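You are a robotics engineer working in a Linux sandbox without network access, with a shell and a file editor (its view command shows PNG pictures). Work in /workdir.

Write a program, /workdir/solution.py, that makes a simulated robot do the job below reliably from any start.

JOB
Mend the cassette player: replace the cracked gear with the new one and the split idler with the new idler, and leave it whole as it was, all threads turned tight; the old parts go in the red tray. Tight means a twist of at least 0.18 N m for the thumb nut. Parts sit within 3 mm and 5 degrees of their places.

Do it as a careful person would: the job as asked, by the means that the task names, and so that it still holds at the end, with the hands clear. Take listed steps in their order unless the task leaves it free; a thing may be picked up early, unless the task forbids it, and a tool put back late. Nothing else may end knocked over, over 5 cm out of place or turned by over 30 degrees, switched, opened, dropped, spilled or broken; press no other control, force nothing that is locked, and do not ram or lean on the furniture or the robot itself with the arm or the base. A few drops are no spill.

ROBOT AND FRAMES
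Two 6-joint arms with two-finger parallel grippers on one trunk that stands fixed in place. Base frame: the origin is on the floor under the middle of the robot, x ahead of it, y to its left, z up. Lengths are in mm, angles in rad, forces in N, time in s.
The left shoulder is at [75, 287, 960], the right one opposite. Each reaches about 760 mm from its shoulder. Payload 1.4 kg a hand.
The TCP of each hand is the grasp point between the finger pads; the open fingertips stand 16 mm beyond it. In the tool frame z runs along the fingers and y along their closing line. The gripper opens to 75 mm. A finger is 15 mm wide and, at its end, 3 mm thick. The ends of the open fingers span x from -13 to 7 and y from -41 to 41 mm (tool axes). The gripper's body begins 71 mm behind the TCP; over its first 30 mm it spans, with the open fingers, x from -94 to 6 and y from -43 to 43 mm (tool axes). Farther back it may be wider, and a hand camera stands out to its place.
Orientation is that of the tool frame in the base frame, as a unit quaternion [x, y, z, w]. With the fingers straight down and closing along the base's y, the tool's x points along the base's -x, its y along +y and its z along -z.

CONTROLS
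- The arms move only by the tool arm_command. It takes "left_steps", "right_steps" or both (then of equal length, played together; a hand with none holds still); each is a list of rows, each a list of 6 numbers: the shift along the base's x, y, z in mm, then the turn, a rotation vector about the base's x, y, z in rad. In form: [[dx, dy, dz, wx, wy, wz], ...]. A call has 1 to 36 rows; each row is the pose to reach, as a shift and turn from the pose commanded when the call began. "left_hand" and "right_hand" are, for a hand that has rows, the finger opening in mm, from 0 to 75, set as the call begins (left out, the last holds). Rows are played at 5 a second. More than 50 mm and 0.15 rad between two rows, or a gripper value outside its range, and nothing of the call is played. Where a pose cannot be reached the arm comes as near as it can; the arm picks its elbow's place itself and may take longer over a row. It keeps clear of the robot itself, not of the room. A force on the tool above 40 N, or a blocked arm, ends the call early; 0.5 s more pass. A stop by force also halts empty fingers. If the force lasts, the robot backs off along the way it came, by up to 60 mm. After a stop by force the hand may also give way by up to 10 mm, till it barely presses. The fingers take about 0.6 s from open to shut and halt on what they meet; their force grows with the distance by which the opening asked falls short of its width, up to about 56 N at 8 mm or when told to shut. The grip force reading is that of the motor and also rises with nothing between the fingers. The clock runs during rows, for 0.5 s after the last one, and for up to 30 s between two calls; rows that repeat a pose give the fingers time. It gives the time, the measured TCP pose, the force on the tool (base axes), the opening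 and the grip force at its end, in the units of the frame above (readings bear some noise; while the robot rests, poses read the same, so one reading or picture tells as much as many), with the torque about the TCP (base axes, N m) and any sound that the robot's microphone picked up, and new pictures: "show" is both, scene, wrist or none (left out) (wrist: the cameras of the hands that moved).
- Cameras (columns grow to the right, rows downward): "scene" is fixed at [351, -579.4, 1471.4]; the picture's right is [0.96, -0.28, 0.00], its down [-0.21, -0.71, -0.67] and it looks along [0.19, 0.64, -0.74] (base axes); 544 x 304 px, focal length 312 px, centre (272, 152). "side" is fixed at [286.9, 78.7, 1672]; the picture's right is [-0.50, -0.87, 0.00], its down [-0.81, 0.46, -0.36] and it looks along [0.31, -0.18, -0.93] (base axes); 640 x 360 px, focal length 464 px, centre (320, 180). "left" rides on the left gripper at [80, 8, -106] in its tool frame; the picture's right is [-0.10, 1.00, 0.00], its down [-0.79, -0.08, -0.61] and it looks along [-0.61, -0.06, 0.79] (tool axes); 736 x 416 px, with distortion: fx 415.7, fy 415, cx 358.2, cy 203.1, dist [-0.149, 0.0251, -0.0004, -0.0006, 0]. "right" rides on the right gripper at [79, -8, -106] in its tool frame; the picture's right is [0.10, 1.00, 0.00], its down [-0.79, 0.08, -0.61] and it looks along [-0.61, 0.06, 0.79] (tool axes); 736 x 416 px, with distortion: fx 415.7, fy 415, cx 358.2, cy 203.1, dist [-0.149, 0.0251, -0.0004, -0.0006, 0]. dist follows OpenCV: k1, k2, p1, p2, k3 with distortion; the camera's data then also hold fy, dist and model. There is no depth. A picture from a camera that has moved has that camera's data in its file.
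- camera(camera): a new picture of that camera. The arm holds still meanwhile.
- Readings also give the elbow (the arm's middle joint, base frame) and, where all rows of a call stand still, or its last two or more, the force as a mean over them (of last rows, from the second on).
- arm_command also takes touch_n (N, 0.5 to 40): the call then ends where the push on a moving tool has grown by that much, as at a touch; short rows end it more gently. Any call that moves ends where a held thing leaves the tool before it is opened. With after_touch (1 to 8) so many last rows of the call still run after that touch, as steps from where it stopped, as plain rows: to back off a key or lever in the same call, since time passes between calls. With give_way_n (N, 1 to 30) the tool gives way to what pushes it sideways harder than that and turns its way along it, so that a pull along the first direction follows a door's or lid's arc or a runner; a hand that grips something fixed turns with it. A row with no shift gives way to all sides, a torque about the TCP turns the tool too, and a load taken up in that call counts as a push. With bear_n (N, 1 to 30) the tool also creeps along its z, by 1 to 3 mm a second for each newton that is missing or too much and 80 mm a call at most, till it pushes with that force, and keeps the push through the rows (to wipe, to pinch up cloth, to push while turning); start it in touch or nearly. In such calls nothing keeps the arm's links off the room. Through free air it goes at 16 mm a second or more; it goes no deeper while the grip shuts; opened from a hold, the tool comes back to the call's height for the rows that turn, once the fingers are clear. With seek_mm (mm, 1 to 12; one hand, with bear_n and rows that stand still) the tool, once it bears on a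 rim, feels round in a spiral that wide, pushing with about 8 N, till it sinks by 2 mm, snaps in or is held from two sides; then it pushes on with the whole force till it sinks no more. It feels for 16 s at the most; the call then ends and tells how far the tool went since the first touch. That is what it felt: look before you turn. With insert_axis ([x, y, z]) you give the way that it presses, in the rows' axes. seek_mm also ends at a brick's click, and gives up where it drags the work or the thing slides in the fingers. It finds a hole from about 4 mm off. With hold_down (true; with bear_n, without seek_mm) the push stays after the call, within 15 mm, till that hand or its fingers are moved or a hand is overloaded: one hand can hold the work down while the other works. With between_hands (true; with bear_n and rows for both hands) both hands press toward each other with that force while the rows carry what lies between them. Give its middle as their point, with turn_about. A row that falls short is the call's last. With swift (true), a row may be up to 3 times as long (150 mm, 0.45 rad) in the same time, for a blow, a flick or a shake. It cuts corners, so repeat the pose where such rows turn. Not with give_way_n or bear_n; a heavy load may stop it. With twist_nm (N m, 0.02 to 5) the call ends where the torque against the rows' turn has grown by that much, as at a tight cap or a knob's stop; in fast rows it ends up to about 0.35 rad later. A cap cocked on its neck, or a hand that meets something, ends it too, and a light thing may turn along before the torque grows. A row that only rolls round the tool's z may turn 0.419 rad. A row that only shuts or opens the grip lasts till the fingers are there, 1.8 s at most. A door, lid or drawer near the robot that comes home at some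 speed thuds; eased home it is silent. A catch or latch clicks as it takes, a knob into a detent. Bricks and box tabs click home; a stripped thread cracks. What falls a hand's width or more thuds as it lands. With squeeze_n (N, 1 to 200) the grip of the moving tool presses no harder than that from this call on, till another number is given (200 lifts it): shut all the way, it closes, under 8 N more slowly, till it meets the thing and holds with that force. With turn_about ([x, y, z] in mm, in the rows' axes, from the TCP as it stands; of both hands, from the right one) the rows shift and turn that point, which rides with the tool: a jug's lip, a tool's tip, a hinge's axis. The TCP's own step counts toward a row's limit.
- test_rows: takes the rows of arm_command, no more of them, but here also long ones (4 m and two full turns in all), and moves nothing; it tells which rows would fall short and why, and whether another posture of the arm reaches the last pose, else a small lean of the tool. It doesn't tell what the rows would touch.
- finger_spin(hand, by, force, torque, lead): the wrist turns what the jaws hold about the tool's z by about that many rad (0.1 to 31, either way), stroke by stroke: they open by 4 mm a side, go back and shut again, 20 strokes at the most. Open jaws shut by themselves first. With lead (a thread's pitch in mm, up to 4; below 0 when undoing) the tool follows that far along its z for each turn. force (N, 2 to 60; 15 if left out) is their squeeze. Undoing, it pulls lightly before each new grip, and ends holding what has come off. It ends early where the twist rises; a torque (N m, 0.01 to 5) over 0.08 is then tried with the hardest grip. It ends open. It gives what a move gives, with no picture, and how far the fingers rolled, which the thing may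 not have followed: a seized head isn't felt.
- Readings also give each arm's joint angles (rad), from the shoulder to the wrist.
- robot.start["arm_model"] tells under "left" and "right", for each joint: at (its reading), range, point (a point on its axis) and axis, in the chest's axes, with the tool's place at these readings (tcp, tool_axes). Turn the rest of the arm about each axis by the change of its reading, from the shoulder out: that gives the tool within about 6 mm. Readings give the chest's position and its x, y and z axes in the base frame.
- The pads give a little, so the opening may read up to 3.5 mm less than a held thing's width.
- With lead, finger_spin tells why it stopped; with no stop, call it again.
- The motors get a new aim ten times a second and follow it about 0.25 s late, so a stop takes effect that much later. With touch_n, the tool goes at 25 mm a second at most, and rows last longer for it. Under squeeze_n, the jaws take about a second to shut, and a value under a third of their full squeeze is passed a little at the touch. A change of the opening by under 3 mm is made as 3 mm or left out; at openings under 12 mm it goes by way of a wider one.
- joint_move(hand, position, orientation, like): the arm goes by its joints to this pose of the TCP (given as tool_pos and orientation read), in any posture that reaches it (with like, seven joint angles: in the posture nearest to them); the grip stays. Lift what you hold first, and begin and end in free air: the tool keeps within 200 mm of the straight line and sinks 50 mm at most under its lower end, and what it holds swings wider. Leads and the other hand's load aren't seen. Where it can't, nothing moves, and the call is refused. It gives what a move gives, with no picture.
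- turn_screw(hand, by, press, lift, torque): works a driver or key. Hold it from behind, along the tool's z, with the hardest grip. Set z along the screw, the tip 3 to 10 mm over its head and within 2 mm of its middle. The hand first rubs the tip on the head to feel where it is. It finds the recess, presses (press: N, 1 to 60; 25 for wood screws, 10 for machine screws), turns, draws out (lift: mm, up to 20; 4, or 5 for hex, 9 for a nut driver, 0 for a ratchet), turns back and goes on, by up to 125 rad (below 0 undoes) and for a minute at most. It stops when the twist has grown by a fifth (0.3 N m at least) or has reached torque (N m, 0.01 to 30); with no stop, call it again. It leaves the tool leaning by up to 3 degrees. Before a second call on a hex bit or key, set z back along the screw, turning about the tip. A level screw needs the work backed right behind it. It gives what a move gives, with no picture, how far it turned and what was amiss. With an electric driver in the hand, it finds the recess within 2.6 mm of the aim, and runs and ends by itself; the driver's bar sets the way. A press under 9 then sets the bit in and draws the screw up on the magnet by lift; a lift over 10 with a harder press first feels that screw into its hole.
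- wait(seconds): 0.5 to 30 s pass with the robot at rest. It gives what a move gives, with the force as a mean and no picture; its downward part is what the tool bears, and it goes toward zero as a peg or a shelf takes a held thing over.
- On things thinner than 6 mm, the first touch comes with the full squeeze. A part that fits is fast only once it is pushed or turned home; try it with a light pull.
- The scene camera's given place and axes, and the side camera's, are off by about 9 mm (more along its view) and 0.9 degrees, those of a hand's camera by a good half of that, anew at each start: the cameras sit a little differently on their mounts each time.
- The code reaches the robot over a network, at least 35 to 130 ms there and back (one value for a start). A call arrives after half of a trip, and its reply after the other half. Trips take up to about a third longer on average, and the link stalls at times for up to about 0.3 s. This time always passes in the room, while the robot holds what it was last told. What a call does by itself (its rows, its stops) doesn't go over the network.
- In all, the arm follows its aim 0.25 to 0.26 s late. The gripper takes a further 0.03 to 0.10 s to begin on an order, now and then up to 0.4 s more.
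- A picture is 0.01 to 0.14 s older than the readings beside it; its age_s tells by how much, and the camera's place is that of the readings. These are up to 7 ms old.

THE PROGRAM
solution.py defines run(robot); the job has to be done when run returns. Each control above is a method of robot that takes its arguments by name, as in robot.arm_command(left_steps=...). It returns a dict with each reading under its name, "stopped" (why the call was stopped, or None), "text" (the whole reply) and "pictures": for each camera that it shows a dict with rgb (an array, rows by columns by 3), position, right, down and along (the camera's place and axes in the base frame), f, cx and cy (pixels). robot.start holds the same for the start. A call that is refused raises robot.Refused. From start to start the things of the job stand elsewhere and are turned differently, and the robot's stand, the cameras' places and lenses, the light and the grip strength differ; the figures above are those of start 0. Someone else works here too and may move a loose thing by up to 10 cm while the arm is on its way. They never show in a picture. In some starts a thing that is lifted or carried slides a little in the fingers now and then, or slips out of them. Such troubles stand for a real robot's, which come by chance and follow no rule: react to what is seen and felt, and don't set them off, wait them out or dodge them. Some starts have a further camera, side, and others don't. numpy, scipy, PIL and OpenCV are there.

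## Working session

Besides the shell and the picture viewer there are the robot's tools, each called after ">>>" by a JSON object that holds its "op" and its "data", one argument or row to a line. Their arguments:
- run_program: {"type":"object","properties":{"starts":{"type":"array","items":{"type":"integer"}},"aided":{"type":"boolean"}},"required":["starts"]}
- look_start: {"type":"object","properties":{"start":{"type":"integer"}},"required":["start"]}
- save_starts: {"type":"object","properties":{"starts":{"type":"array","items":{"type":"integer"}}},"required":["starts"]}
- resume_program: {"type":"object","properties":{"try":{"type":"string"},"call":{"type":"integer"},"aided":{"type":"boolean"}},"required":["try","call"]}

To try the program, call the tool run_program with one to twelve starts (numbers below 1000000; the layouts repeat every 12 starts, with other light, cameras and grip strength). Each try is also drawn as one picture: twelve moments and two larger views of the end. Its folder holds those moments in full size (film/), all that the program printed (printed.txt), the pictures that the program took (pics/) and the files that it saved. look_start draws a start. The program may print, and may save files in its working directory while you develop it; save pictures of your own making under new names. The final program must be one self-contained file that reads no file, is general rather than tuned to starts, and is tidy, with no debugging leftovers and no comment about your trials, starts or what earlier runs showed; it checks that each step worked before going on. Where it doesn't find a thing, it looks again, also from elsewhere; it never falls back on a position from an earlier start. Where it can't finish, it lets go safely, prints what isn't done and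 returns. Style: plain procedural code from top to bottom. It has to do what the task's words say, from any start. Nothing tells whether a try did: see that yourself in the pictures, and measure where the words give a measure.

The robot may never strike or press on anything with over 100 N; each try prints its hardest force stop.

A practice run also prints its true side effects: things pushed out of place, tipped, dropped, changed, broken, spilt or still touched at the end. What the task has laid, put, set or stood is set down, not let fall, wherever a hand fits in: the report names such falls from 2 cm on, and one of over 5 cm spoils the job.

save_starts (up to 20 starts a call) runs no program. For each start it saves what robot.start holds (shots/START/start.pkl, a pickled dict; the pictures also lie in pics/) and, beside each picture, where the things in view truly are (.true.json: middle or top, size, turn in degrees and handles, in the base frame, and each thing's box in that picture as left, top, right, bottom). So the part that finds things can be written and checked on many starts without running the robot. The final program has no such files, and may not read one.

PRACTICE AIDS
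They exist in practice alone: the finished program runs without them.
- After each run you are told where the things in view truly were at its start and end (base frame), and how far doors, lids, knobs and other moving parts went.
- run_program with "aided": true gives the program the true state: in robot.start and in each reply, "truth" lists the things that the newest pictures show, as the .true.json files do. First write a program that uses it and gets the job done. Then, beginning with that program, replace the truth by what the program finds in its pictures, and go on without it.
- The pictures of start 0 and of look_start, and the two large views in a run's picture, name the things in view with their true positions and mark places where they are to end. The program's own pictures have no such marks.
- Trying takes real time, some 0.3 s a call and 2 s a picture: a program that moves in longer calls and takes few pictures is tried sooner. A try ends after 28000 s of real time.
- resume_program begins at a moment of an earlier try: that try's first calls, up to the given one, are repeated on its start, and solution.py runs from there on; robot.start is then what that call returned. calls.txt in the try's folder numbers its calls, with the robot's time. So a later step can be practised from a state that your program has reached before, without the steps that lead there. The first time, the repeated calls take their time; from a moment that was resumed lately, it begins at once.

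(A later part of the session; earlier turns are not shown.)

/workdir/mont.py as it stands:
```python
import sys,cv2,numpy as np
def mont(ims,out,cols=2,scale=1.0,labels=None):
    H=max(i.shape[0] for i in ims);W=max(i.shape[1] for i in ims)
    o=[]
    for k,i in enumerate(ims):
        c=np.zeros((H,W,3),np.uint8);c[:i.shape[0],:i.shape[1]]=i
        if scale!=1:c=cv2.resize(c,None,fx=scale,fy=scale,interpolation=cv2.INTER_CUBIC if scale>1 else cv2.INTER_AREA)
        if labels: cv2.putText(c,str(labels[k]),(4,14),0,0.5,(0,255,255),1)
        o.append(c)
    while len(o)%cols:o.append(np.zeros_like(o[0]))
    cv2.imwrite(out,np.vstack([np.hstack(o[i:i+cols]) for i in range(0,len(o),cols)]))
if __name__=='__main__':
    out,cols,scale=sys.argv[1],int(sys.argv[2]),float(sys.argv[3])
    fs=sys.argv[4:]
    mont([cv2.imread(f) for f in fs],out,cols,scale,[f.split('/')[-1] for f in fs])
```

View /workdir/start0/pics/000_scene.png

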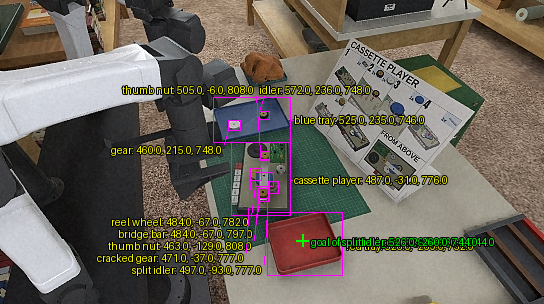

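View /workdir/v/scene_all.png

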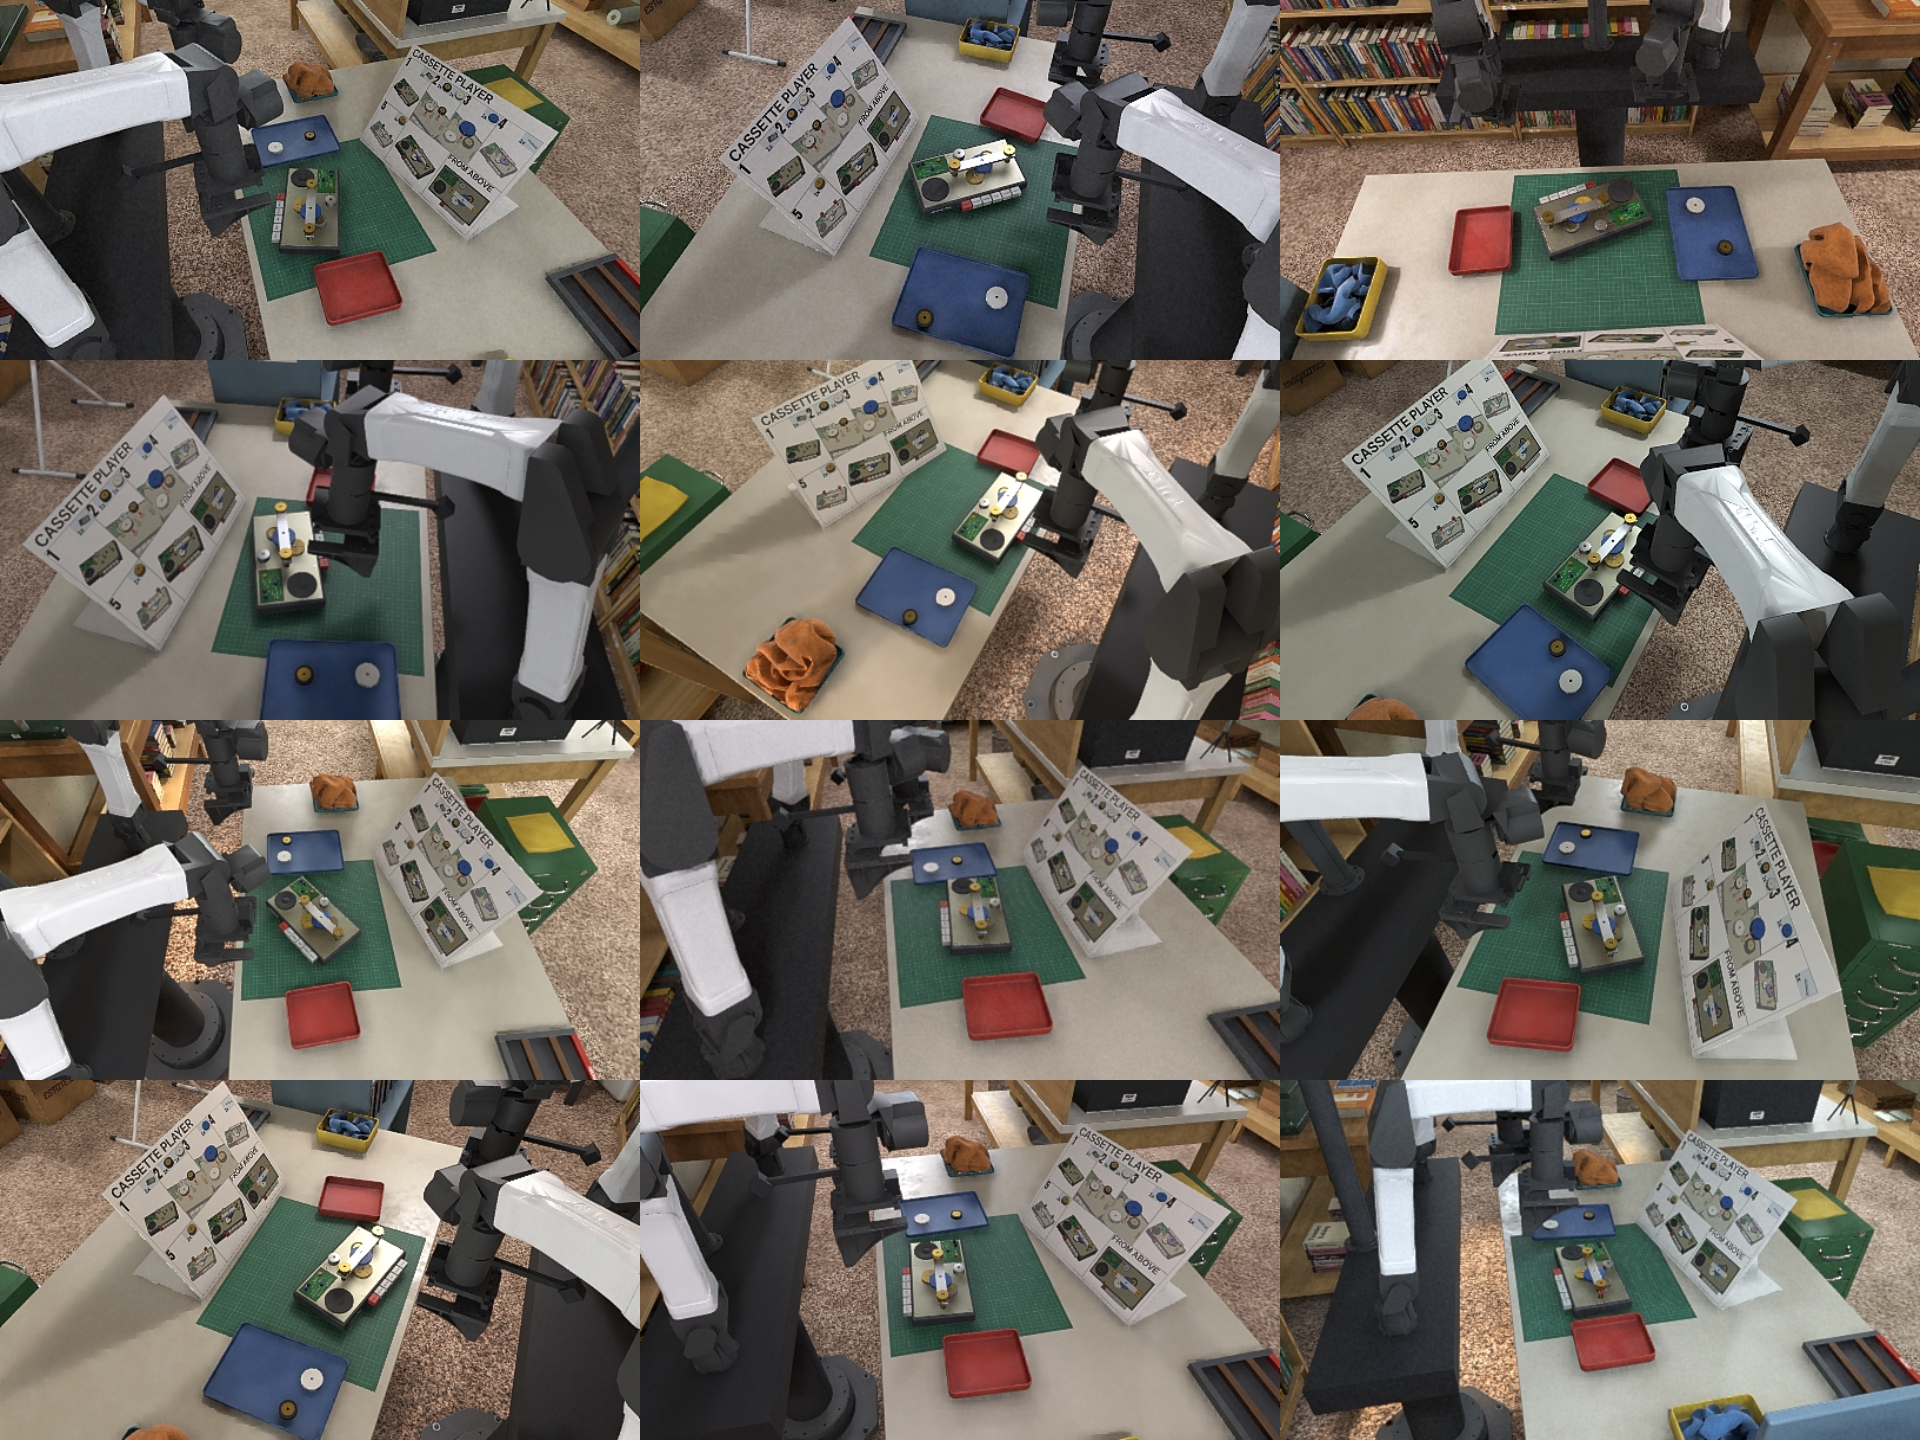

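```bash
cd /workdir && cat shots/0/pics/000_scene.true.json; echo; python3 -c "
import json,pickle
for s in range(12):
    t={}
    for c in ('scene','side','left','right'):
        try:
            j=json.load(open(f'shots/{s}/pics/000_{c}.true.json'))
        except: continue
        L=j if isinstance(j,list) else j.get('things',j)
        for o in L:
            t[o['name']]=o
    print(s)
    for k,o in t.items(): print('   ',k,{a:b for a,b in o.items() if a not in ('name','box')})
" | head -60; ls runs/004_start10 runs/004_start10/pics | head -80
```

```text
{"time_s": 0.0, "things": [{"name": "cassette player", "centre": [487.0, -31.0, 776.0], "size": [250.0, 158.0, 72.0], "yaw": -109.0, "tilt": 0, "foot_top_z": [740.0, 811.0], "box": [231, 142, 290, 215]}, {"name": "gear", "centre": [460.0, 215.0, 748.0], "size": [42.0, 42.0, 9.0], "yaw": -90.0, "tilt": 0, "foot_top_z": [744.0, 753.0], "box": [228, 120, 240, 130]}, {"name": "idler", "centre": [572.0, 236.0, 748.0], "size": [35.0, 35.0, 9.0], "yaw": 14.0, "tilt": 0, "foot_top_z": [744.0, 753.0], "box": [259, 111, 269, 119]}, {"name": "reel wheel", "centre": [484.0, -67.0, 782.0], "size": [50.0, 50.0, 19.0], "yaw": -109.0, "tilt": 0, "foot_top_z": [773.0, 792.0], "box": [255, 172, 273, 186]}, {"name": "bridge bar", "centre": [484.0, -67.0, 797.0], "size": [156.0, 22.0, 8.0], "yaw": -109.0, "tilt": 0, "foot_top_z": [793.0, 801.0], "box": [259, 159, 269, 201]}, {"name": "thumb nut", "centre": [505.0, -6.0, 808.0], "size": [25.0, 25.0, 14.0], "yaw": -109.0, "tilt": 0, "foot_top_z": [801.0, 815.0], "box": [260, 151, 269, 160]}, {"name": "thumb nut", "centre": [463.0, -129.0, 808.0], "size": [25.0, 25.0, 14.0], "yaw": -109.0, "tilt": 0, "foot_top_z": [801.0, 815.0], "box": [258, 188, 268, 198]}, {"name": "cracked gear",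 "centre": [471.0, -37.0, 777.0], "size": [42.0, 42.0, 9.0], "yaw": -109.0, "tilt": 0, "foot_top_z": [773.0, 782.0], "box": [250, 168, 261, 180]}, {"name": "split idler", "centre": [497.0, -93.0, 777.0], "size": [35.0, 35.0, 9.0], "yaw": -109.0, "tilt": 0, "foot_top_z": [773.0, 782.0], "box": [268, 181, 278, 193]}, {"name": "deck scrap", "top": [526.0, -260.0, 744.0], "size": [124.0, 154.0], "yaw": -93.0}, {"name": "red tray", "centre": [526.0, -260.0, 752.0], "size": [130.0, 160.0, 25.0], "yaw": -93.0, "tilt": 0, "foot_top_z": [740.0, 765.0], "box": [267, 212, 342, 275]}, {"name": "blue tray", "centre": [525.0, 235.0, 746.0], "size": [170.0, 240.0, 12.0], "yaw": -90.0, "tilt": 0, "foot_top_z": [740.0, 752.0], "box": [213, 97, 290, 142]}]}
0
    cassette player {'centre': [487.0, -31.0, 776.0], 'size': [250.0, 158.0, 72.0], 'yaw': -109.0, 'tilt': 0, 'foot_top_z': [740.0, 811.0]}
    gear {'centre': [460.0, 215.0, 748.0], 'size': [42.0, 42.0, 9.0], 'yaw': -90.0, 'tilt': 0, 'foot_top_z': [744.0, 753.0]}
    idler {'centre': [572.0, 236.0, 748.0], 'size': [35.0, 35.0, 9.0], 'yaw': 14.0, 'tilt': 0, 'foot_top_z': [744.0, 753.0]}
    reel wheel {'centre': [484.0, -67.0, 782.0], 'size': [50.0, 50.0, 19.0], 'yaw': -109.0, 'tilt': 0, 'foot_top_z': [773.0, 792.0]}
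    bridge bar {'centre': [484.0, -67.0, 797.0], 'size': [156.0, 22.0, 8.0], 'yaw': -109.0, 'tilt': 0, 'foot_top_z': [793.0, 801.0]}
    thumb nut {'centre': [463.0, -129.0, 808.0], 'size': [25.0, 25.0, 14.0], 'yaw': -109.0, 'tilt': 0, 'foot_top_z': [801.0, 815.0]}
    cracked gear {'centre': [471.0, -37.0, 777.0], 'size': [42.0, 42.0, 9.0], 'yaw': -109.0, 'tilt': 0, 'foot_top_z': [773.0, 782.0]}
    split idler {'centre': [497.0, -93.0, 777.0], 'size': [35.0, 35.0, 9.0], 'yaw': -109.0, 'tilt': 0, 'foot_top_z': [773.0, 782.0]}
    deck scrap {'top': [526.0, -260.0, 744.0], 'size': [124.0, 154.0], 'yaw': -93.0}
    red tray {'centre': [526.0, -260.0, 752.0], 'size': [130.0, 160.0, 25.0], 'yaw': -93.0, 'tilt': 0, 'foot_top_z': [740.0, 765.0]}
    blue tray {'centre': [525.0, 235.0, 746.0], 'size': [170.0, 240.0, 12.0], 'yaw': -90.0, 'tilt': 0, 'foot_top_z': [740.0, 752.0]}
1
    cassette player {'centre': [538.0, -99.0, 776.0], 'size': [250.0, 158.0, 72.0], 'yaw': -146.0, 'tilt': 0, 'foot_top_z': [740.0, 811.0]}
    gear {'centre': [410.0, 154.0, 748.0], 'size': [42.0, 42.0, 9.0], 'yaw': -90.0, 'tilt': 0, 'foot_top_z': [744.0, 753.0]}
    idler {'centre': [533.0, 231.0, 748.0], 'size': [35.0, 35.0, 9.0], 'yaw': -61.0, 'tilt': 0, 'foot_top_z': [744.0, 753.0]}
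    reel wheel {'centre': [515.0, -127.0, 782.0], 'size': [50.0, 50.0, 19.0], 'yaw': -146.0, 'tilt': 0, 'foot_top_z': [773.0, 792.0]}
    bridge bar {'centre': [515.0, -127.0, 797.0], 'size': [156.0, 22.0, 8.0], 'yaw': -146.0, 'tilt': 0, 'foot_top_z': [793.0, 801.0]}
    thumb nut {'centre': [461.0, -163.0, 808.0], 'size': [25.0, 25.0, 14.0], 'yaw': -146.0, 'tilt': 0, 'foot_top_z': [801.0, 815.0]}
    cracked gear {'centre': [522.0, -95.0, 777.0], 'size': [42.0, 42.0, 9.0], 'yaw': -146.0, 'tilt': 0, 'foot_top_z': [773.0, 782.0]}
    split idler {'centre': [509.0, -155.0, 777.0], 'size': [35.0, 35.0, 9.0], 'yaw': -146.0, 'tilt': 0, 'foot_top_z': [773.0, 782.0]}
    deck scrap {'top': [471.0, -333.0, 744.0], 'size': [124.0, 154.0], 'yaw': -100.0}
    red tray {'centre': [471.0, -333.0, 752.0], 'size': [130.0, 160.0, 25.0], 'yaw': -100.0, 'tilt': 0, 'foot_top_z': [740.0, 765.0]}
    blue tray {'centre': [475.0, 174.0, 746.0], 'size': [170.0, 240.0, 12.0], 'yaw': -90.0, 'tilt': 0, 'foot_top_z': [740.0, 752.0]}
2
    cassette player {'centre': [473.0, -35.0, 776.0], 'size': [250.0, 158.0, 72.0], 'yaw': -70.0, 'tilt': 0, 'foot_top_z': [740.0, 811.0]}
    gear {'centre': [460.0, 215.0, 748.0], 'size': [42.0, 42.0, 9.0], 'yaw': -90.0, 'tilt': 0, 'foot_top_z': [744.0, 753.0]}
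    idler {'centre': [572.0, 262.0, 748.0], 'size': [35.0, 35.0, 9.0], 'yaw': 106.0, 'tilt': 0, 'foot_top_z': [744.0, 753.0]}
    reel wheel {'centre': [493.0, -65.0, 782.0], 'size': [50.0, 50.0, 19.0], 'yaw': -70.0, 'tilt': 0, 'foot_top_z': [773.0, 792.0]}
    bridge bar {'centre': [493.0, -65.0, 797.0], 'size': [156.0, 22.0, 8.0], 'yaw': -70.0, 'tilt': 0, 'foot_top_z': [793.0, 801.0]}
    thumb nut {'centre': [516.0, -126.0, 808.0], 'size': [25.0, 25.0, 14.0], 'yaw': -70.0, 'tilt': 0, 'foot_top_z': [801.0, 815.0]}
    cracked gear {'centre': [464.0, -50.0, 777.0], 'size': [42.0, 42.0, 9.0], 'yaw': -70.0, 'tilt': 0, 'foot_top_z': [773.0, 782.0]}
    split idler {'centre': [519.0, -77.0, 777.0], 'size': [35.0, 35.0, 9.0], 'yaw': -70.0, 'tilt': 0, 'foot_top_z': [773.0, 782.0]}
    deck scrap {'top': [531.0, -281.0, 744.0], 'size': [124.0, 154.0], 'yaw': -86.0}
    red tray {'centre': [531.0, -281.0, 752.0], 'size': [130.0, 160.0, 25.0], 'yaw': -86.0, 'tilt': 0, 'foot_top_z': [740.0, 765.0]}
    blue tray {'centre': [525.0, 235.0, 746.0], 'size': [170.0, 240.0, 12.0], 'yaw': -90.0, 'tilt': 0, 'foot_top_z': [740.0, 752.0]}
3
    cassette player {'centre': [474.0, -36.0, 776.0], 'size': [250.0, 158.0, 72.0], 'yaw': -75.0, 'tilt': 0, 'foot_top_z': [740.0, 811.0]}
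    gear {'centre': [294.0, 203.0, 748.0], 'size': [42.0, 42.0, 9.0], 'yaw': -85.0, 'tilt': 0, 'foot_top_z': [744.0, 753.0]}
    idler {'centre': [408.0, 216.0, 748.0], 'size': [35.0, 35.0, 9.0], 'yaw': -136.0, 'tilt': 0, 'foot_top_z': [744.0, 753.0]}
    reel wheel {'centre': [492.0, -68.0, 782.0], 'size': [50.0, 50.0, 19.0], 'yaw': -75.0, 'tilt': 0, 'foot_top_z': [773.0, 792.0]}
    bridge bar {'centre': [492.0, -68.0, 797.0], 'size': [156.0, 22.0, 8.0], 'yaw': -75.0, 'tilt': 0, 'foot_top_z': [793.0, 801.0]}
    thumb nut {'centre': [508.0, -131.0, 808.0], 'size': [25.0, 25.0, 14.0], 'yaw': -75.0, 'tilt': 0, 'foot_top_z': [801.0, 815.0]}
    cracked gear {'centre': [464.0, -50.0, 777.0], 'size': [42.0, 42.0, 9.0], 'yaw': -75.0, 'tilt': 0, 'foot_top_z': [773.0, 782.0]}
    split idler {'centre': [517.0, -83.0, 777.0], 'size': [35.0, 35.0, 9.0], 'yaw': -75.0, 'tilt': 0, 'foot_top_z': [773.0, 782.0]}
    deck scrap {'top': [383.0, -267.0, 744.0], 'size': [124.0, 154.0], 'yaw': -93.0}
    blue tray {'centre': [357.0, 228.0, 746.0], 'size': [170.0, 240.0, 12.0], 'yaw': -85.0, 'tilt': 0, 'foot_top_z': [740.0, 752.0]}
    red tray {'centre': [383.0, -267.0, 752.0], 'size': [130.0, 160.0, 25.0], 'yaw': -93.0, 'tilt': 0, 'foot_top_z': [740.0, 765.0]}
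4
    cassette player {'centre': [485.0, -110.0, 776.0], 'size': [250.0, 158.0, 72.0], 'yaw': -93.0, 'tilt': 0, 'foot_top_z': [740.0, 811.0]}
    gear {'centre': [499.0, 153.0, 748.0], 'size': [42.0, 42.0, 9.0], 'yaw': -86.0, 'tilt': 0, 'foot_top_z': [744.0, 753.0]}
    idler {'centre': [545.0, 233.0, 748.0], 'size': [35.0, 35.0, 9.0], 'yaw': 56.0, 'tilt': 0, 'foot_top_z': [744.0, 753.0]}
    reel wheel {'centre': [492.0, -146.0, 782.0], 'size': [50.0, 50.0, 19.0], 'yaw': -93.0, 'tilt': 0, 'foot_top_z': [773.0, 792.0]}
    bridge bar {'centre': [492.0, -146.0, 797.0], 'size': [156.0, 22.0, 8.0], 'yaw': -93.0, 'tilt': 0, 'foot_top_z': [793.0, 801.0]}
    thumb nut {'centre': [488.0, -211.0, 808.0], 'size': [25.0, 25.0, 14.0], 'yaw': -93.0, 'tilt': 0, 'foot_top_z': [801.0, 815.0]}
    cracked gear {'centre': [472.0, -121.0, 777.0], 'size': [42.0, 42.0, 9.0], 'yaw': -93.0, 'tilt': 0, 'foot_top_z': [773.0, 782.0]}
    split idler {'centre': [511.0, -168.0, 777.0], 'size': [35.0, 35.0, 9.0], 'yaw': -93.0, 'tilt': 0, 'foot_top_z': [773.0, 782.0]}
    deck scrap {'top': [572.0, -328.0, 744.0], 'size': [124.0, 154.0], 'yaw': -86.0}
    red tray {'centre': [572.0, -328.0, 752.0], 'size': [130.0, 160.0, 25.0], 'yaw': -86.0, 'tilt': 0, 'foot_top_z': [740.0, 765.0]}
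    blue tray {'centre': [563.0, 177.0, 746.0], 'size': [170.0, 240.0, 12.0], 'yaw': -86.0, 'tilt': 0, 'foot_top_z': [740.0, 752.0]}
runs/004_start10:
calls.txt
film
film.png
log.pkl
pics
printed.txt
solution.py

runs/004_start10/pics:
000_left.json
000_left.png
000_right.json
000_right.png
000_scene.json
000_scene.png
000_side.json
000_side.png
002_left.json
002_left.png
004_left.json
004_left.png
005_left.json
005_left.png
006_left.json
006_left.png
009_right.json
009_right.png
010_right.json
010_right.png
011_right.json
011_right.png
012_right.json
012_right.png
017_right.json
017_right.png
018_right.json
018_right.png
019_right.json
019_right.png
021_right.json
021_right.png
022_right.json
022_right.png
024_right.json
024_right.png
025_right.json
025_right.png
027_right.json
027_right.png
028_right.json
028_right.png
029_right.json
029_right.png
031_right.json
031_right.png
032_right.json
032_right.png
034_right.json
034_right.png
035_right.json
035_right.png
036_right.json
036_right.png
038_right.json
038_right.png
039_right.json
039_right.png
041_right.json
041_right.png
042_right.json
042_right.png
044_right.json
044_right.png
045_right.json
045_right.png
047_right.json
047_right.png
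048_right.json
048_right.pngTraceback (most recent call last):
  File "<string>", line 13, in <module>
    for k,o in t.items(): print('   ',k,{a:b for a,b in o.items() if a not in ('name','box')})
                          ~~~~~^^^^^^^^^^^^^^^^^^^^^^^^^^^^^^^^^^^^^^^^^^^^^^^^^^^^^^^^^^^^^^^
BrokenPipeError: [Errno 32] Broken pipe
```

```bash
cd /workdir && cat > lay.py <<'E'
import json,pickle,numpy as np
def truth(s):
    t={}
    for c in ('scene','side','left','right'):
        try: j=json.load(open(f'shots/{s}/pics/000_{c}.true.json'))
        except Exception: continue
        for o in j['things']:
            t[o['name']]=o
    return t
if __name__=='__main__':
  for s in range(32):
    t=truth(s)
    r=np.array(t['reel wheel']['centre'][:2]);a=np.radians(t['cassette player']['yaw']);u=np.array([np.cos(a),np.sin(a)])
    dR=lambda p:int(np.hypot(p[0]-60,p[1]+300));dL=lambda p:int(np.hypot(p[0]-60,p[1]-300))
    g=t.get('gear',{}).get('centre',[0,0]);i=t.get('idler',{}).get('centre',[0,0]);rt=t['red tray']['centre']
    print(s,'reel',r,t['cassette player']['yaw'],'| nutR R',dR(r+65*u),'nutL R/L',dR(r-65*u),dL(r-65*u),'reel R/L',dR(r),dL(r),'| gear',g[:2],dL(g),'idler',i[:2],dL(i),'red',rt[:2],dR(rt))
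E
python3 lay.py; python3 mont.py v/a.png 3 0.85 runs/004_start10/pics/0{09,12,17,21,24,28,34,38,44}_right.png
```

```text
0 reel [484. -67.] -109.0 | nutR R 437 nutL R/L 533 539 reel R/L 483 560 | gear [460.0, 215.0] 408 idler [572.0, 236.0] 515 red [526.0, -260.0] 467
1 reel [ 515. -127.] -146.0 | nutR R 423 nutL R/L 550 641 reel R/L 486 623 | gear [410.0, 154.0] 379 idler [533.0, 231.0] 478 red [471.0, -333.0] 412
2 reel [493. -65.] -70.0 | nutR R 487 nutL R/L 506 510 reel R/L 492 566 | gear [460.0, 215.0] 408 idler [572.0, 262.0] 513 red [531.0, -281.0] 471
3 reel [492. -68.] -75.0 | nutR R 479 nutL R/L 509 515 reel R/L 490 567 | gear [294.0, 203.0] 253 idler [408.0, 216.0] 357 red [383.0, -267.0] 324
4 reel [ 492. -146.] -93.0 | nutR R 437 nutL R/L 487 578 reel R/L 458 620 | gear [499.0, 153.0] 462 idler [545.0, 233.0] 489 red [572.0, -328.0] 512
5 reel [ 478. -120.] -98.0 | nutR R 424 nutL R/L 492 555 reel R/L 455 592 | gear [412.0, 168.0] 375 idler [470.0, 125.0] 445 red [544.0, -317.0] 484
6 reel [552.  53.] -53.0 | nutR R 610 nutL R/L 607 493 reel R/L 605 550 | gear [460.0, 315.0] 400 idler [470.0, 384.0] 418 red [534.0, -183.0] 488
7 reel [492.  14.] -96.0 | nutR R 492 nutL R/L 579 491 reel R/L 534 518 | gear [410.0, 265.0] 351 idler [491.0, 288.0] 431 red [496.0, -219.0] 443
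8 reel [513.  50.] -66.0 | nutR R 560 nutL R/L 591 467 reel R/L 572 517 | gear [360.0, 315.0] 300 idler [396.0, 384.0] 346 red [422.0, -157.0] 389
9 reel [ 513. -129.] -106.0 | nutR R 448 nutL R/L 525 596 reel R/L 484 623 | gear [510.0, 165.0] 469 idler [529.0, 235.0] 473 red [604.0, -331.0] 544
10 reel [ 468. -131.] -94.0 | nutR R 416 nutL R/L 474 551 reel R/L 441 593 | gear [457.0, 150.0] 424 idler [558.0, 154.0] 518 red [526.0, -333.0] 467
11 reel [ 474. -138.] -88.0 | nutR R 427 nutL R/L 470 555 reel R/L 444 602 | gear [410.0, 160.0] 376 idler [529.0, 191.0] 481 red [475.0, -325.0] 415
12 reel [484. -67.] -109.0 | nutR R 437 nutL R/L 533 539 reel R/L 483 560 | gear [460.0, 215.0] 408 idler [572.0, 236.0] 515 red [526.0, -260.0] 467
13 reel [ 515. -127.] -146.0 | nutR R 423 nutL R/L 550 641 reel R/L 486 623 | gear [410.0, 154.0] 379 idler [533.0, 231.0] 478 red [471.0, -333.0] 412
14 reel [493. -65.] -70.0 | nutR R 487 nutL R/L 506 510 reel R/L 492 566 | gear [460.0, 215.0] 408 idler [572.0, 262.0] 513 red [531.0, -281.0] 471
15 reel [492. -68.] -75.0 | nutR R 479 nutL R/L 509 515 reel R/L 490 567 | gear [294.0, 203.0] 253 idler [408.0, 216.0] 357 red [383.0, -267.0] 324
16 reel [ 492. -146.] -93.0 | nutR R 437 nutL R/L 487 578 reel R/L 458 620 | gear [499.0, 153.0] 462 idler [545.0, 233.0] 489 red [572.0, -328.0] 512
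17 reel [ 478. -120.] -98.0 | nutR R 424 nutL R/L 492 555 reel R/L 455 592 | gear [412.0, 168.0] 375 idler [470.0, 125.0] 445 red [544.0, -317.0] 484
18 reel [552.  53.] -53.0 | nutR R 610 nutL R/L 607 493 reel R/L 605 550 | gear [460.0, 315.0] 400 idler [470.0, 384.0] 418 red [534.0, -183.0] 488
19 reel [492.  14.] -96.0 | nutR R 492 nutL R/L 579 491 reel R/L 534 518 | gear [410.0, 265.0] 351 idler [491.0, 288.0] 431 red [496.0, -219.0] 443
20 reel [513.  50.] -66.0 | nutR R 560 nutL R/L 591 467 reel R/L 572 517 | gear [360.0, 315.0] 300 idler [396.0, 384.0] 346 red [421.0, -158.0] 387Traceback (most recent call last):
  File "/workdir/lay.py", line 15, in <module>
    g=t.get('gear',{}).get('centre',[0,0]);i=t.get('idler',{}).get('centre',[0,0]);rt=t['red tray']['centre']
                                                                                      ~^^^^^^^^^^^^
KeyError: 'red tray'
```

View /workdir/v/a.png

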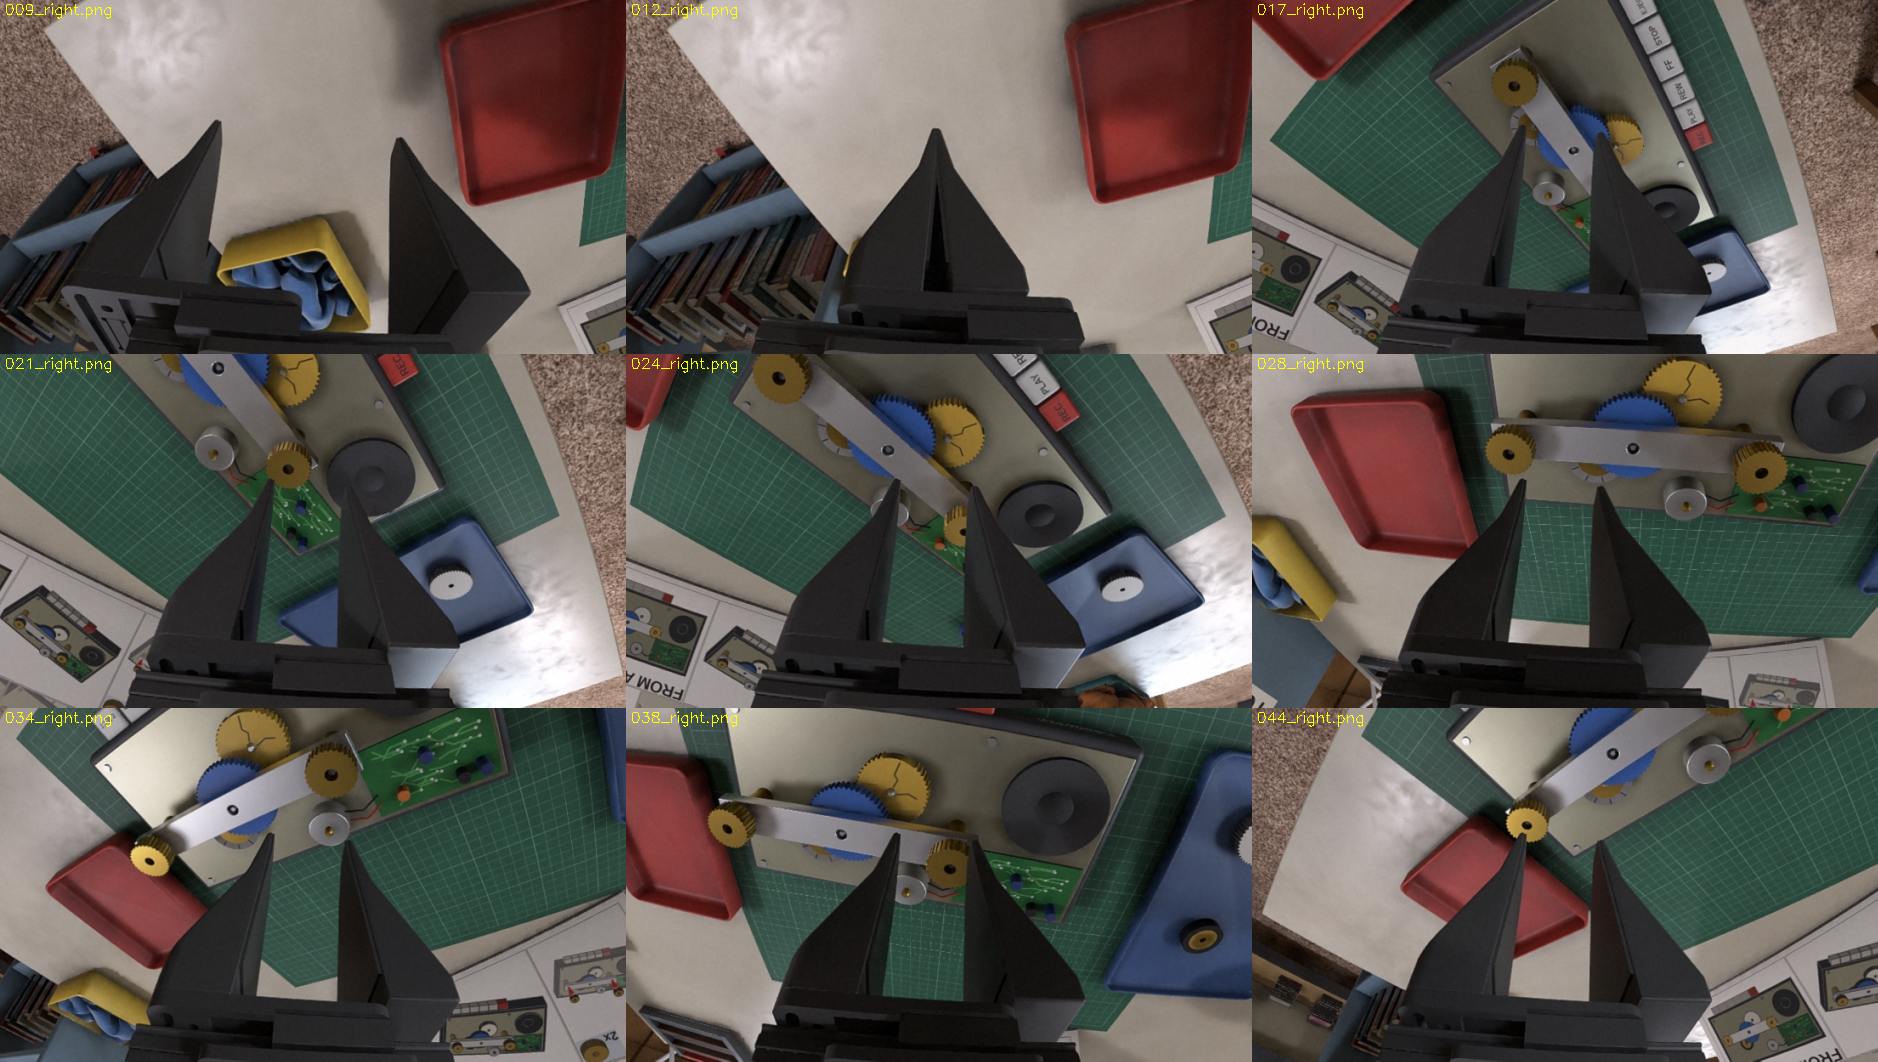

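```bash
cd /workdir && python3 - <<'E'
import pickle
st,log=pickle.load(open('runs/004_start10/log.pkl','rb'))
print({k:v for k,v in log[20].items() if k!='pictures'})
print({k:v for k,v in log[20]['pictures']['right'].items() if k!='rgb'})
print(st['arm_model'])
E
cat t_spot.py; sed -n 1,30p runs/004_start10/calls.txt | cut -c1-200
```

```text
{'stopped': None, 'text': "t: 47.3\nleft_tool_pos: [301.2, 302.4, 998.0]\nleft_orientation: [0.0, 1.0, -0.001, 0.0]\nleft_contact_force: [1.3, 0.4, 0.7]\nleft_mean force: [1.35, 0.23, 0.54]\nleft_ft_torque: [0.01, -0.02, -0.01]\nleft_grip_width: 0.0\nleft_gripper_force: 44.4\nleft_joint angles: [-0.01, 0.051, 0.0, 1.702, 1.389, 1.569, -0.01]\nleft_elbow: [92.9, 300.0, 1224.1]\nright_tool_pos: [460.7, -159.9, 866.4]\nright_orientation: [0.134, 0.989, -0.047, 0.029]\nright_contact_force: [-3.1, -0.7, -0.4]\nright_mean force: [-6.2, -1.76, -0.74]\nright_ft_torque: [-0.04, -0.05, 0.0]\nright_grip_width: 30.0\nright_gripper_force: 0.1\nright_joint angles: [0.321, 0.796, 0.0, 1.157, 1.178, 1.681, 0.592]\nright_elbow: [257.9, -233.9, 1145.0]\nright joints allow a turn about the tool's z of: [1.396, -2.793]\nchest position: [-0.2, -0.0, 960.1]\nchest axes: [[1.0, 0.0, 0.0], [0.0, 1.0, 0.0], [0.0, 0.0, 1.0]]", 't': 47.3, 'left_tool_pos': [301.2, 302.4, 998.0], 'left_orientation': [0.0, 1.0, -0.001, 0.0], 'left_contact_force': [1.3, 0.4, 0.7], 'left_mean force': [1.35, 0.23, 0.54], 'left_ft_torque': [0.01, -0.02, -0.01], 'left_grip_width': 0.0, 'left_gripper_force': 44.4, 'left_joint angles': [-0.01, 0.051, 0.0, 1.702, 1.389, 1.569, -0.01], 'left_elbow': [92.9, 300.0, 1224.1], 'right_tool_pos': [460.7, -159.9, 866.4], 'right_orientation': [0.134, 0.989, -0.047, 0.029], 'right_contact_force': [-3.1, -0.7, -0.4], 'right_mean force': [-6.2, -1.76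, -0.74], 'right_ft_torque': [-0.04, -0.05, 0.0], 'right_grip_width': 30.0, 'right_gripper_force': 0.1, 'right_joint angles': [0.321, 0.796, 0.0, 1.157, 1.178, 1.681, 0.592], 'right_elbow': [257.9, -233.9, 1145.0], "right joints allow a turn about the tool's z of": [1.396, -2.793], 'chest position': [-0.2, -0.0, 960.1], 'chest axes': [[1.0, 0.0, 0.0], [0.0, 1.0, 0.0], [0.0, 0.0, 1.0]], 'truth': [{'name': 'cassette player', 'centre': [461.0, -96.0, 776.0], 'size': [250.0, 158.0, 72.0], 'yaw': -94.0, 'tilt': 0, 'foot_top_z': [740.0, 811.0]}, {'name': 'gear', 'centre': [457.0, 150.0, 748.0], 'size': [42.0, 42.0, 9.0], 'yaw': -88.0, 'tilt': 0, 'foot_top_z': [744.0, 753.0]}, {'name': 'idler', 'centre': [558.0, 154.0, 748.0], 'size': [35.0, 35.0, 9.0], 'yaw': -137.0, 'tilt': 0, 'foot_top_z': [744.0, 753.0]}, {'name': 'reel wheel', 'centre': [468.0, -131.0, 782.0], 'size': [50.0, 50.0, 19.0], 'yaw': -94.0, 'tilt': 0, 'foot_top_z': [773.0, 792.0]}, {'name': 'bridge bar', 'centre': [468.0, -131.0, 797.0], 'size': [156.0, 22.0, 8.0], 'yaw': -94.0, 'tilt': 0, 'foot_top_z': [793.0, 801.0]}, {'name': 'thumb nut', 'centre': [472.0, -66.0, 808.0], 'size': [25.0, 25.0, 14.0], 'yaw': -94.0, 'tilt': 0, 'foot_top_z': [801.0, 815.0]}, {'name': 'thumb nut', 'centre': [463.0, -196.0, 808.0], 'size': [25.0, 25.0, 14.0], 'yaw': -94.0, 'tilt': 0, 'foot_top_z': [801.0, 815.0]}, {'name': 'cracked gear', 'centre': [447.0, -106.0, 777.0], 'size': [42.0, 42.0, 9.0], 'yaw': -94.0, 'tilt': 0, 'foot_top_z': [773.0, 782.0]}, {'name': 'split idler', 'centre': [487.0, -153.0, 777.0], 'size': [35.0, 35.0, 9.0], 'yaw': -94.0, 'tilt': 0, 'foot_top_z': [773.0, 782.0]}, {'name': 'deck scrap', 'top': [526.0, -333.0, 744.0], 'size': [124.0, 154.0], 'yaw': -93.0}, {'name': 'red tray', 'centre': [526.0, -333.0, 752.0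], 'size': [130.0, 160.0, 25.0], 'yaw': -93.0, 'tilt': 0, 'foot_top_z': [740.0, 765.0]}, {'name': 'blue tray', 'centre': [521.0, 173.0, 746.0], 'size': [170.0, 240.0, 12.0], 'yaw': -88.0, 'tilt': 0, 'foot_top_z': [740.0, 752.0]}, {'name': 'orange t-shirt', 'centre': [641.0, 433.0, 781.0], 'corners': [[568.0, 382.0, 801.0], [705.0, 367.0, 755.0], [720.0, 505.0, 756.0], [568.0, 505.0, 768.0]], 'top_z': 857.0, 'own_corners': [[640.0, 422.0, 783.0], [648.0, 426.0, 745.0], [660.0, 493.0, 745.0], [698.0, 390.0, 745.0]], 'lies_open': 0.17, 'neck': [702.0, 438.0, 746.0]}, {'name': 'leaflet', 'centre': [889.0, -71.0, 873.0], 'size': [420.0, 193.0, 265.0], 'yaw': -73.0, 'tilt': 0, 'foot_top_z': [740.0, 1005.0]}]}
{'position': array([ 377.7, -136.1,  967.5]), 'right': array([ 0.1734,  0.9805, -0.0923]), 'down': array([ 0.7515, -0.0712,  0.6559]), 'along': array([ 0.6366, -0.1831, -0.7492]), 'f': 415.7, 'cx': 358.2, 'cy': 203.1, 'fy': 415.0, 'dist': array([-0.149 ,  0.0251, -0.0004, -0.0006,  0.    ]), 'model': 'radial', 'age_s': 0.027}
{'left': {'at': [0.82275, 0.39951, 0.0, 1.38317, 1.35071, 1.57638, 0.81996], 'range': [[-2.58309, 3.01942], [-1.53589, 2.05949], [0.0, 0.0], [0.03491, 3.05433], [-1.53589, 1.53589], [0.03491, 3.10669], [-2.05949, 2.05949]], 'point': [[60.0, 300.0, -40.9], [73.6, 285.3, 0.0], [73.6, 285.3, 0.0], [143.4, 210.0, 243.2], [314.9, 25.2, 250.3], [342.2, -4.2, 176.7], [315.7, 24.7, 141.0]], 'axis': [[0.0, 0.0, -1.0], [0.733, 0.6802, 0.0], [0.0, 0.0, 0.0], [0.733, 0.6802, 0.0], [0.733, 0.6802, 0.0], [0.6802, -0.733, 0.0082], [-0.0097, 0.0022, 1.0]], 'slides': [False, False, False, False, False, False, False], 'tcp': [273.0, 24.5, 9.6], 'tool_axes': [[-1.0, 0.0027, -0.0097], [0.0028, 1.0, -0.0022], [0.0097, -0.0022, -1.0]]}, 'right': {'at': [0.1686, 0.09879, 0.0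, 1.51058, 1.52786, 1.56643, 0.17157], 'range': [[-2.58309, 3.01942], [-1.53589, 2.05949], [0.0, 0.0], [0.03491, 3.05433], [-1.53589, 1.53589], [0.03491, 3.10669], [-2.05949, 2.05949]], 'point': [[60.0, -300.0, -40.9], [79.7, -296.6, 0.0], [79.7, -296.6, 0.0], [105.4, -292.2, 262.7], [349.0, -250.8, 313.2], [388.3, -244.1, 239.4], [349.4, -250.6, 203.9]], 'axis': [[0.0, 0.0, 1.0], [-0.1679, 0.9858, 0.0], [0.0, 0.0, 0.0], [-0.1679, 0.9858, 0.0], [-0.1679, 0.9858, 0.0], [-0.9858, -0.1679, -0.0043], [0.0035, 0.005, -1.0]], 'slides': [False, False, False, False, False, False, False], 'tcp': [305.9, -249.8, 72.8], 'tool_axes': [[-1.0, 0.0028, -0.0035], [0.0028, 1.0, 0.005], [0.0035, 0.005, -1.0]]}}
import pickle,json,glob,time,numpy as np
from vis import *
from mont import mont
np.set_printoptions(precision=1,suppress=True,linewidth=170)
def truth(s):
    th={}
    for f in glob.glob(f'shots/{s}/pics/*.true.json'):
        for t in json.load(open(f))['things']: th[t['name']]=t
    return th
res={};ims=[]
for s in range(32):
    r=pickle.load(open(f'shots/{s}/start.pkl','rb'));th=truth(s);c=th['reel wheel']['centre'];W=frame([c[0],c[1],740],[0,0,np.radians(th['reel wheel']['yaw'])])
    out=f'{s:2d}'
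    for h in ('scene','right','left'):
        pic=r['pictures'][h];cam=read_cam(pic);hid=None
        if h!='scene':
            M0=inv(read_tool(r,h))@cam;E=finger_edges(75);M=inv(fit(pic,inv(M0),lambda T:E,[5,5,7,.006,.006,.006],reach=40)[0]);hid=finger_mask(pic,M,75);cam=read_tool(r,h)@M
        t=time.time();sc,T=spot_player(pic,cam,np.array([480,0,772.]),hid);e=twist(inv(W)@T)
        out+=f' | {h} {sc:.2f} {e[:2]} {np.degrees(e[5]):.0f}'
        if h!='scene':
            T1,q,H,dbg=fit(pic,inv(cam)@T,lambda T:edges(pic,T,DECK+WORKS,hid),[15,15,15,.07,.07,.07],reach=24);out+=f' q{q:.2f}';res[s,h]=(M,T1,q);ims.append((q,show(pic,[dbg],1)))
    print(out,round(time.time()-t,2))
pickle.dump(res,open('spot.pkl','wb'))
ims.sort(key=lambda a:a[0]);mont([i[1] for i in ims[:36:3]],'v/a.png',3,.8,[round(i[0],2) for i in ims[:36:3]])
1 3.6 s arm_command
2 5.3 s arm_command
3 6.7 s arm_command
4 8.1 s arm_command
5 9.4 s arm_command
6 11.6 s arm_command
7 13.6 s arm_command
8 14.9 s arm_command
9 16.3 s arm_command
10 17.7 s arm_command
11 20.2 s arm_command
12 23.2 s arm_command
13 25.6 s arm_command
14 27.1 s arm_command
15 29.7 s arm_command
16 32.1 s arm_command
17 35.7 s arm_command
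18 39.0 s arm_command
19 42.6 s arm_command
20 45.6 s arm_command
21 47.3 s arm_command
22 49.3 s arm_command
23 52.1 s arm_command
24 56.4 s arm_command
25 57.8 s arm_command
26 59.6 s arm_command
27 62.9 s arm_command
28 65.9 s arm_command
29 68.1 s arm_command
30 72.6 s arm_command
```

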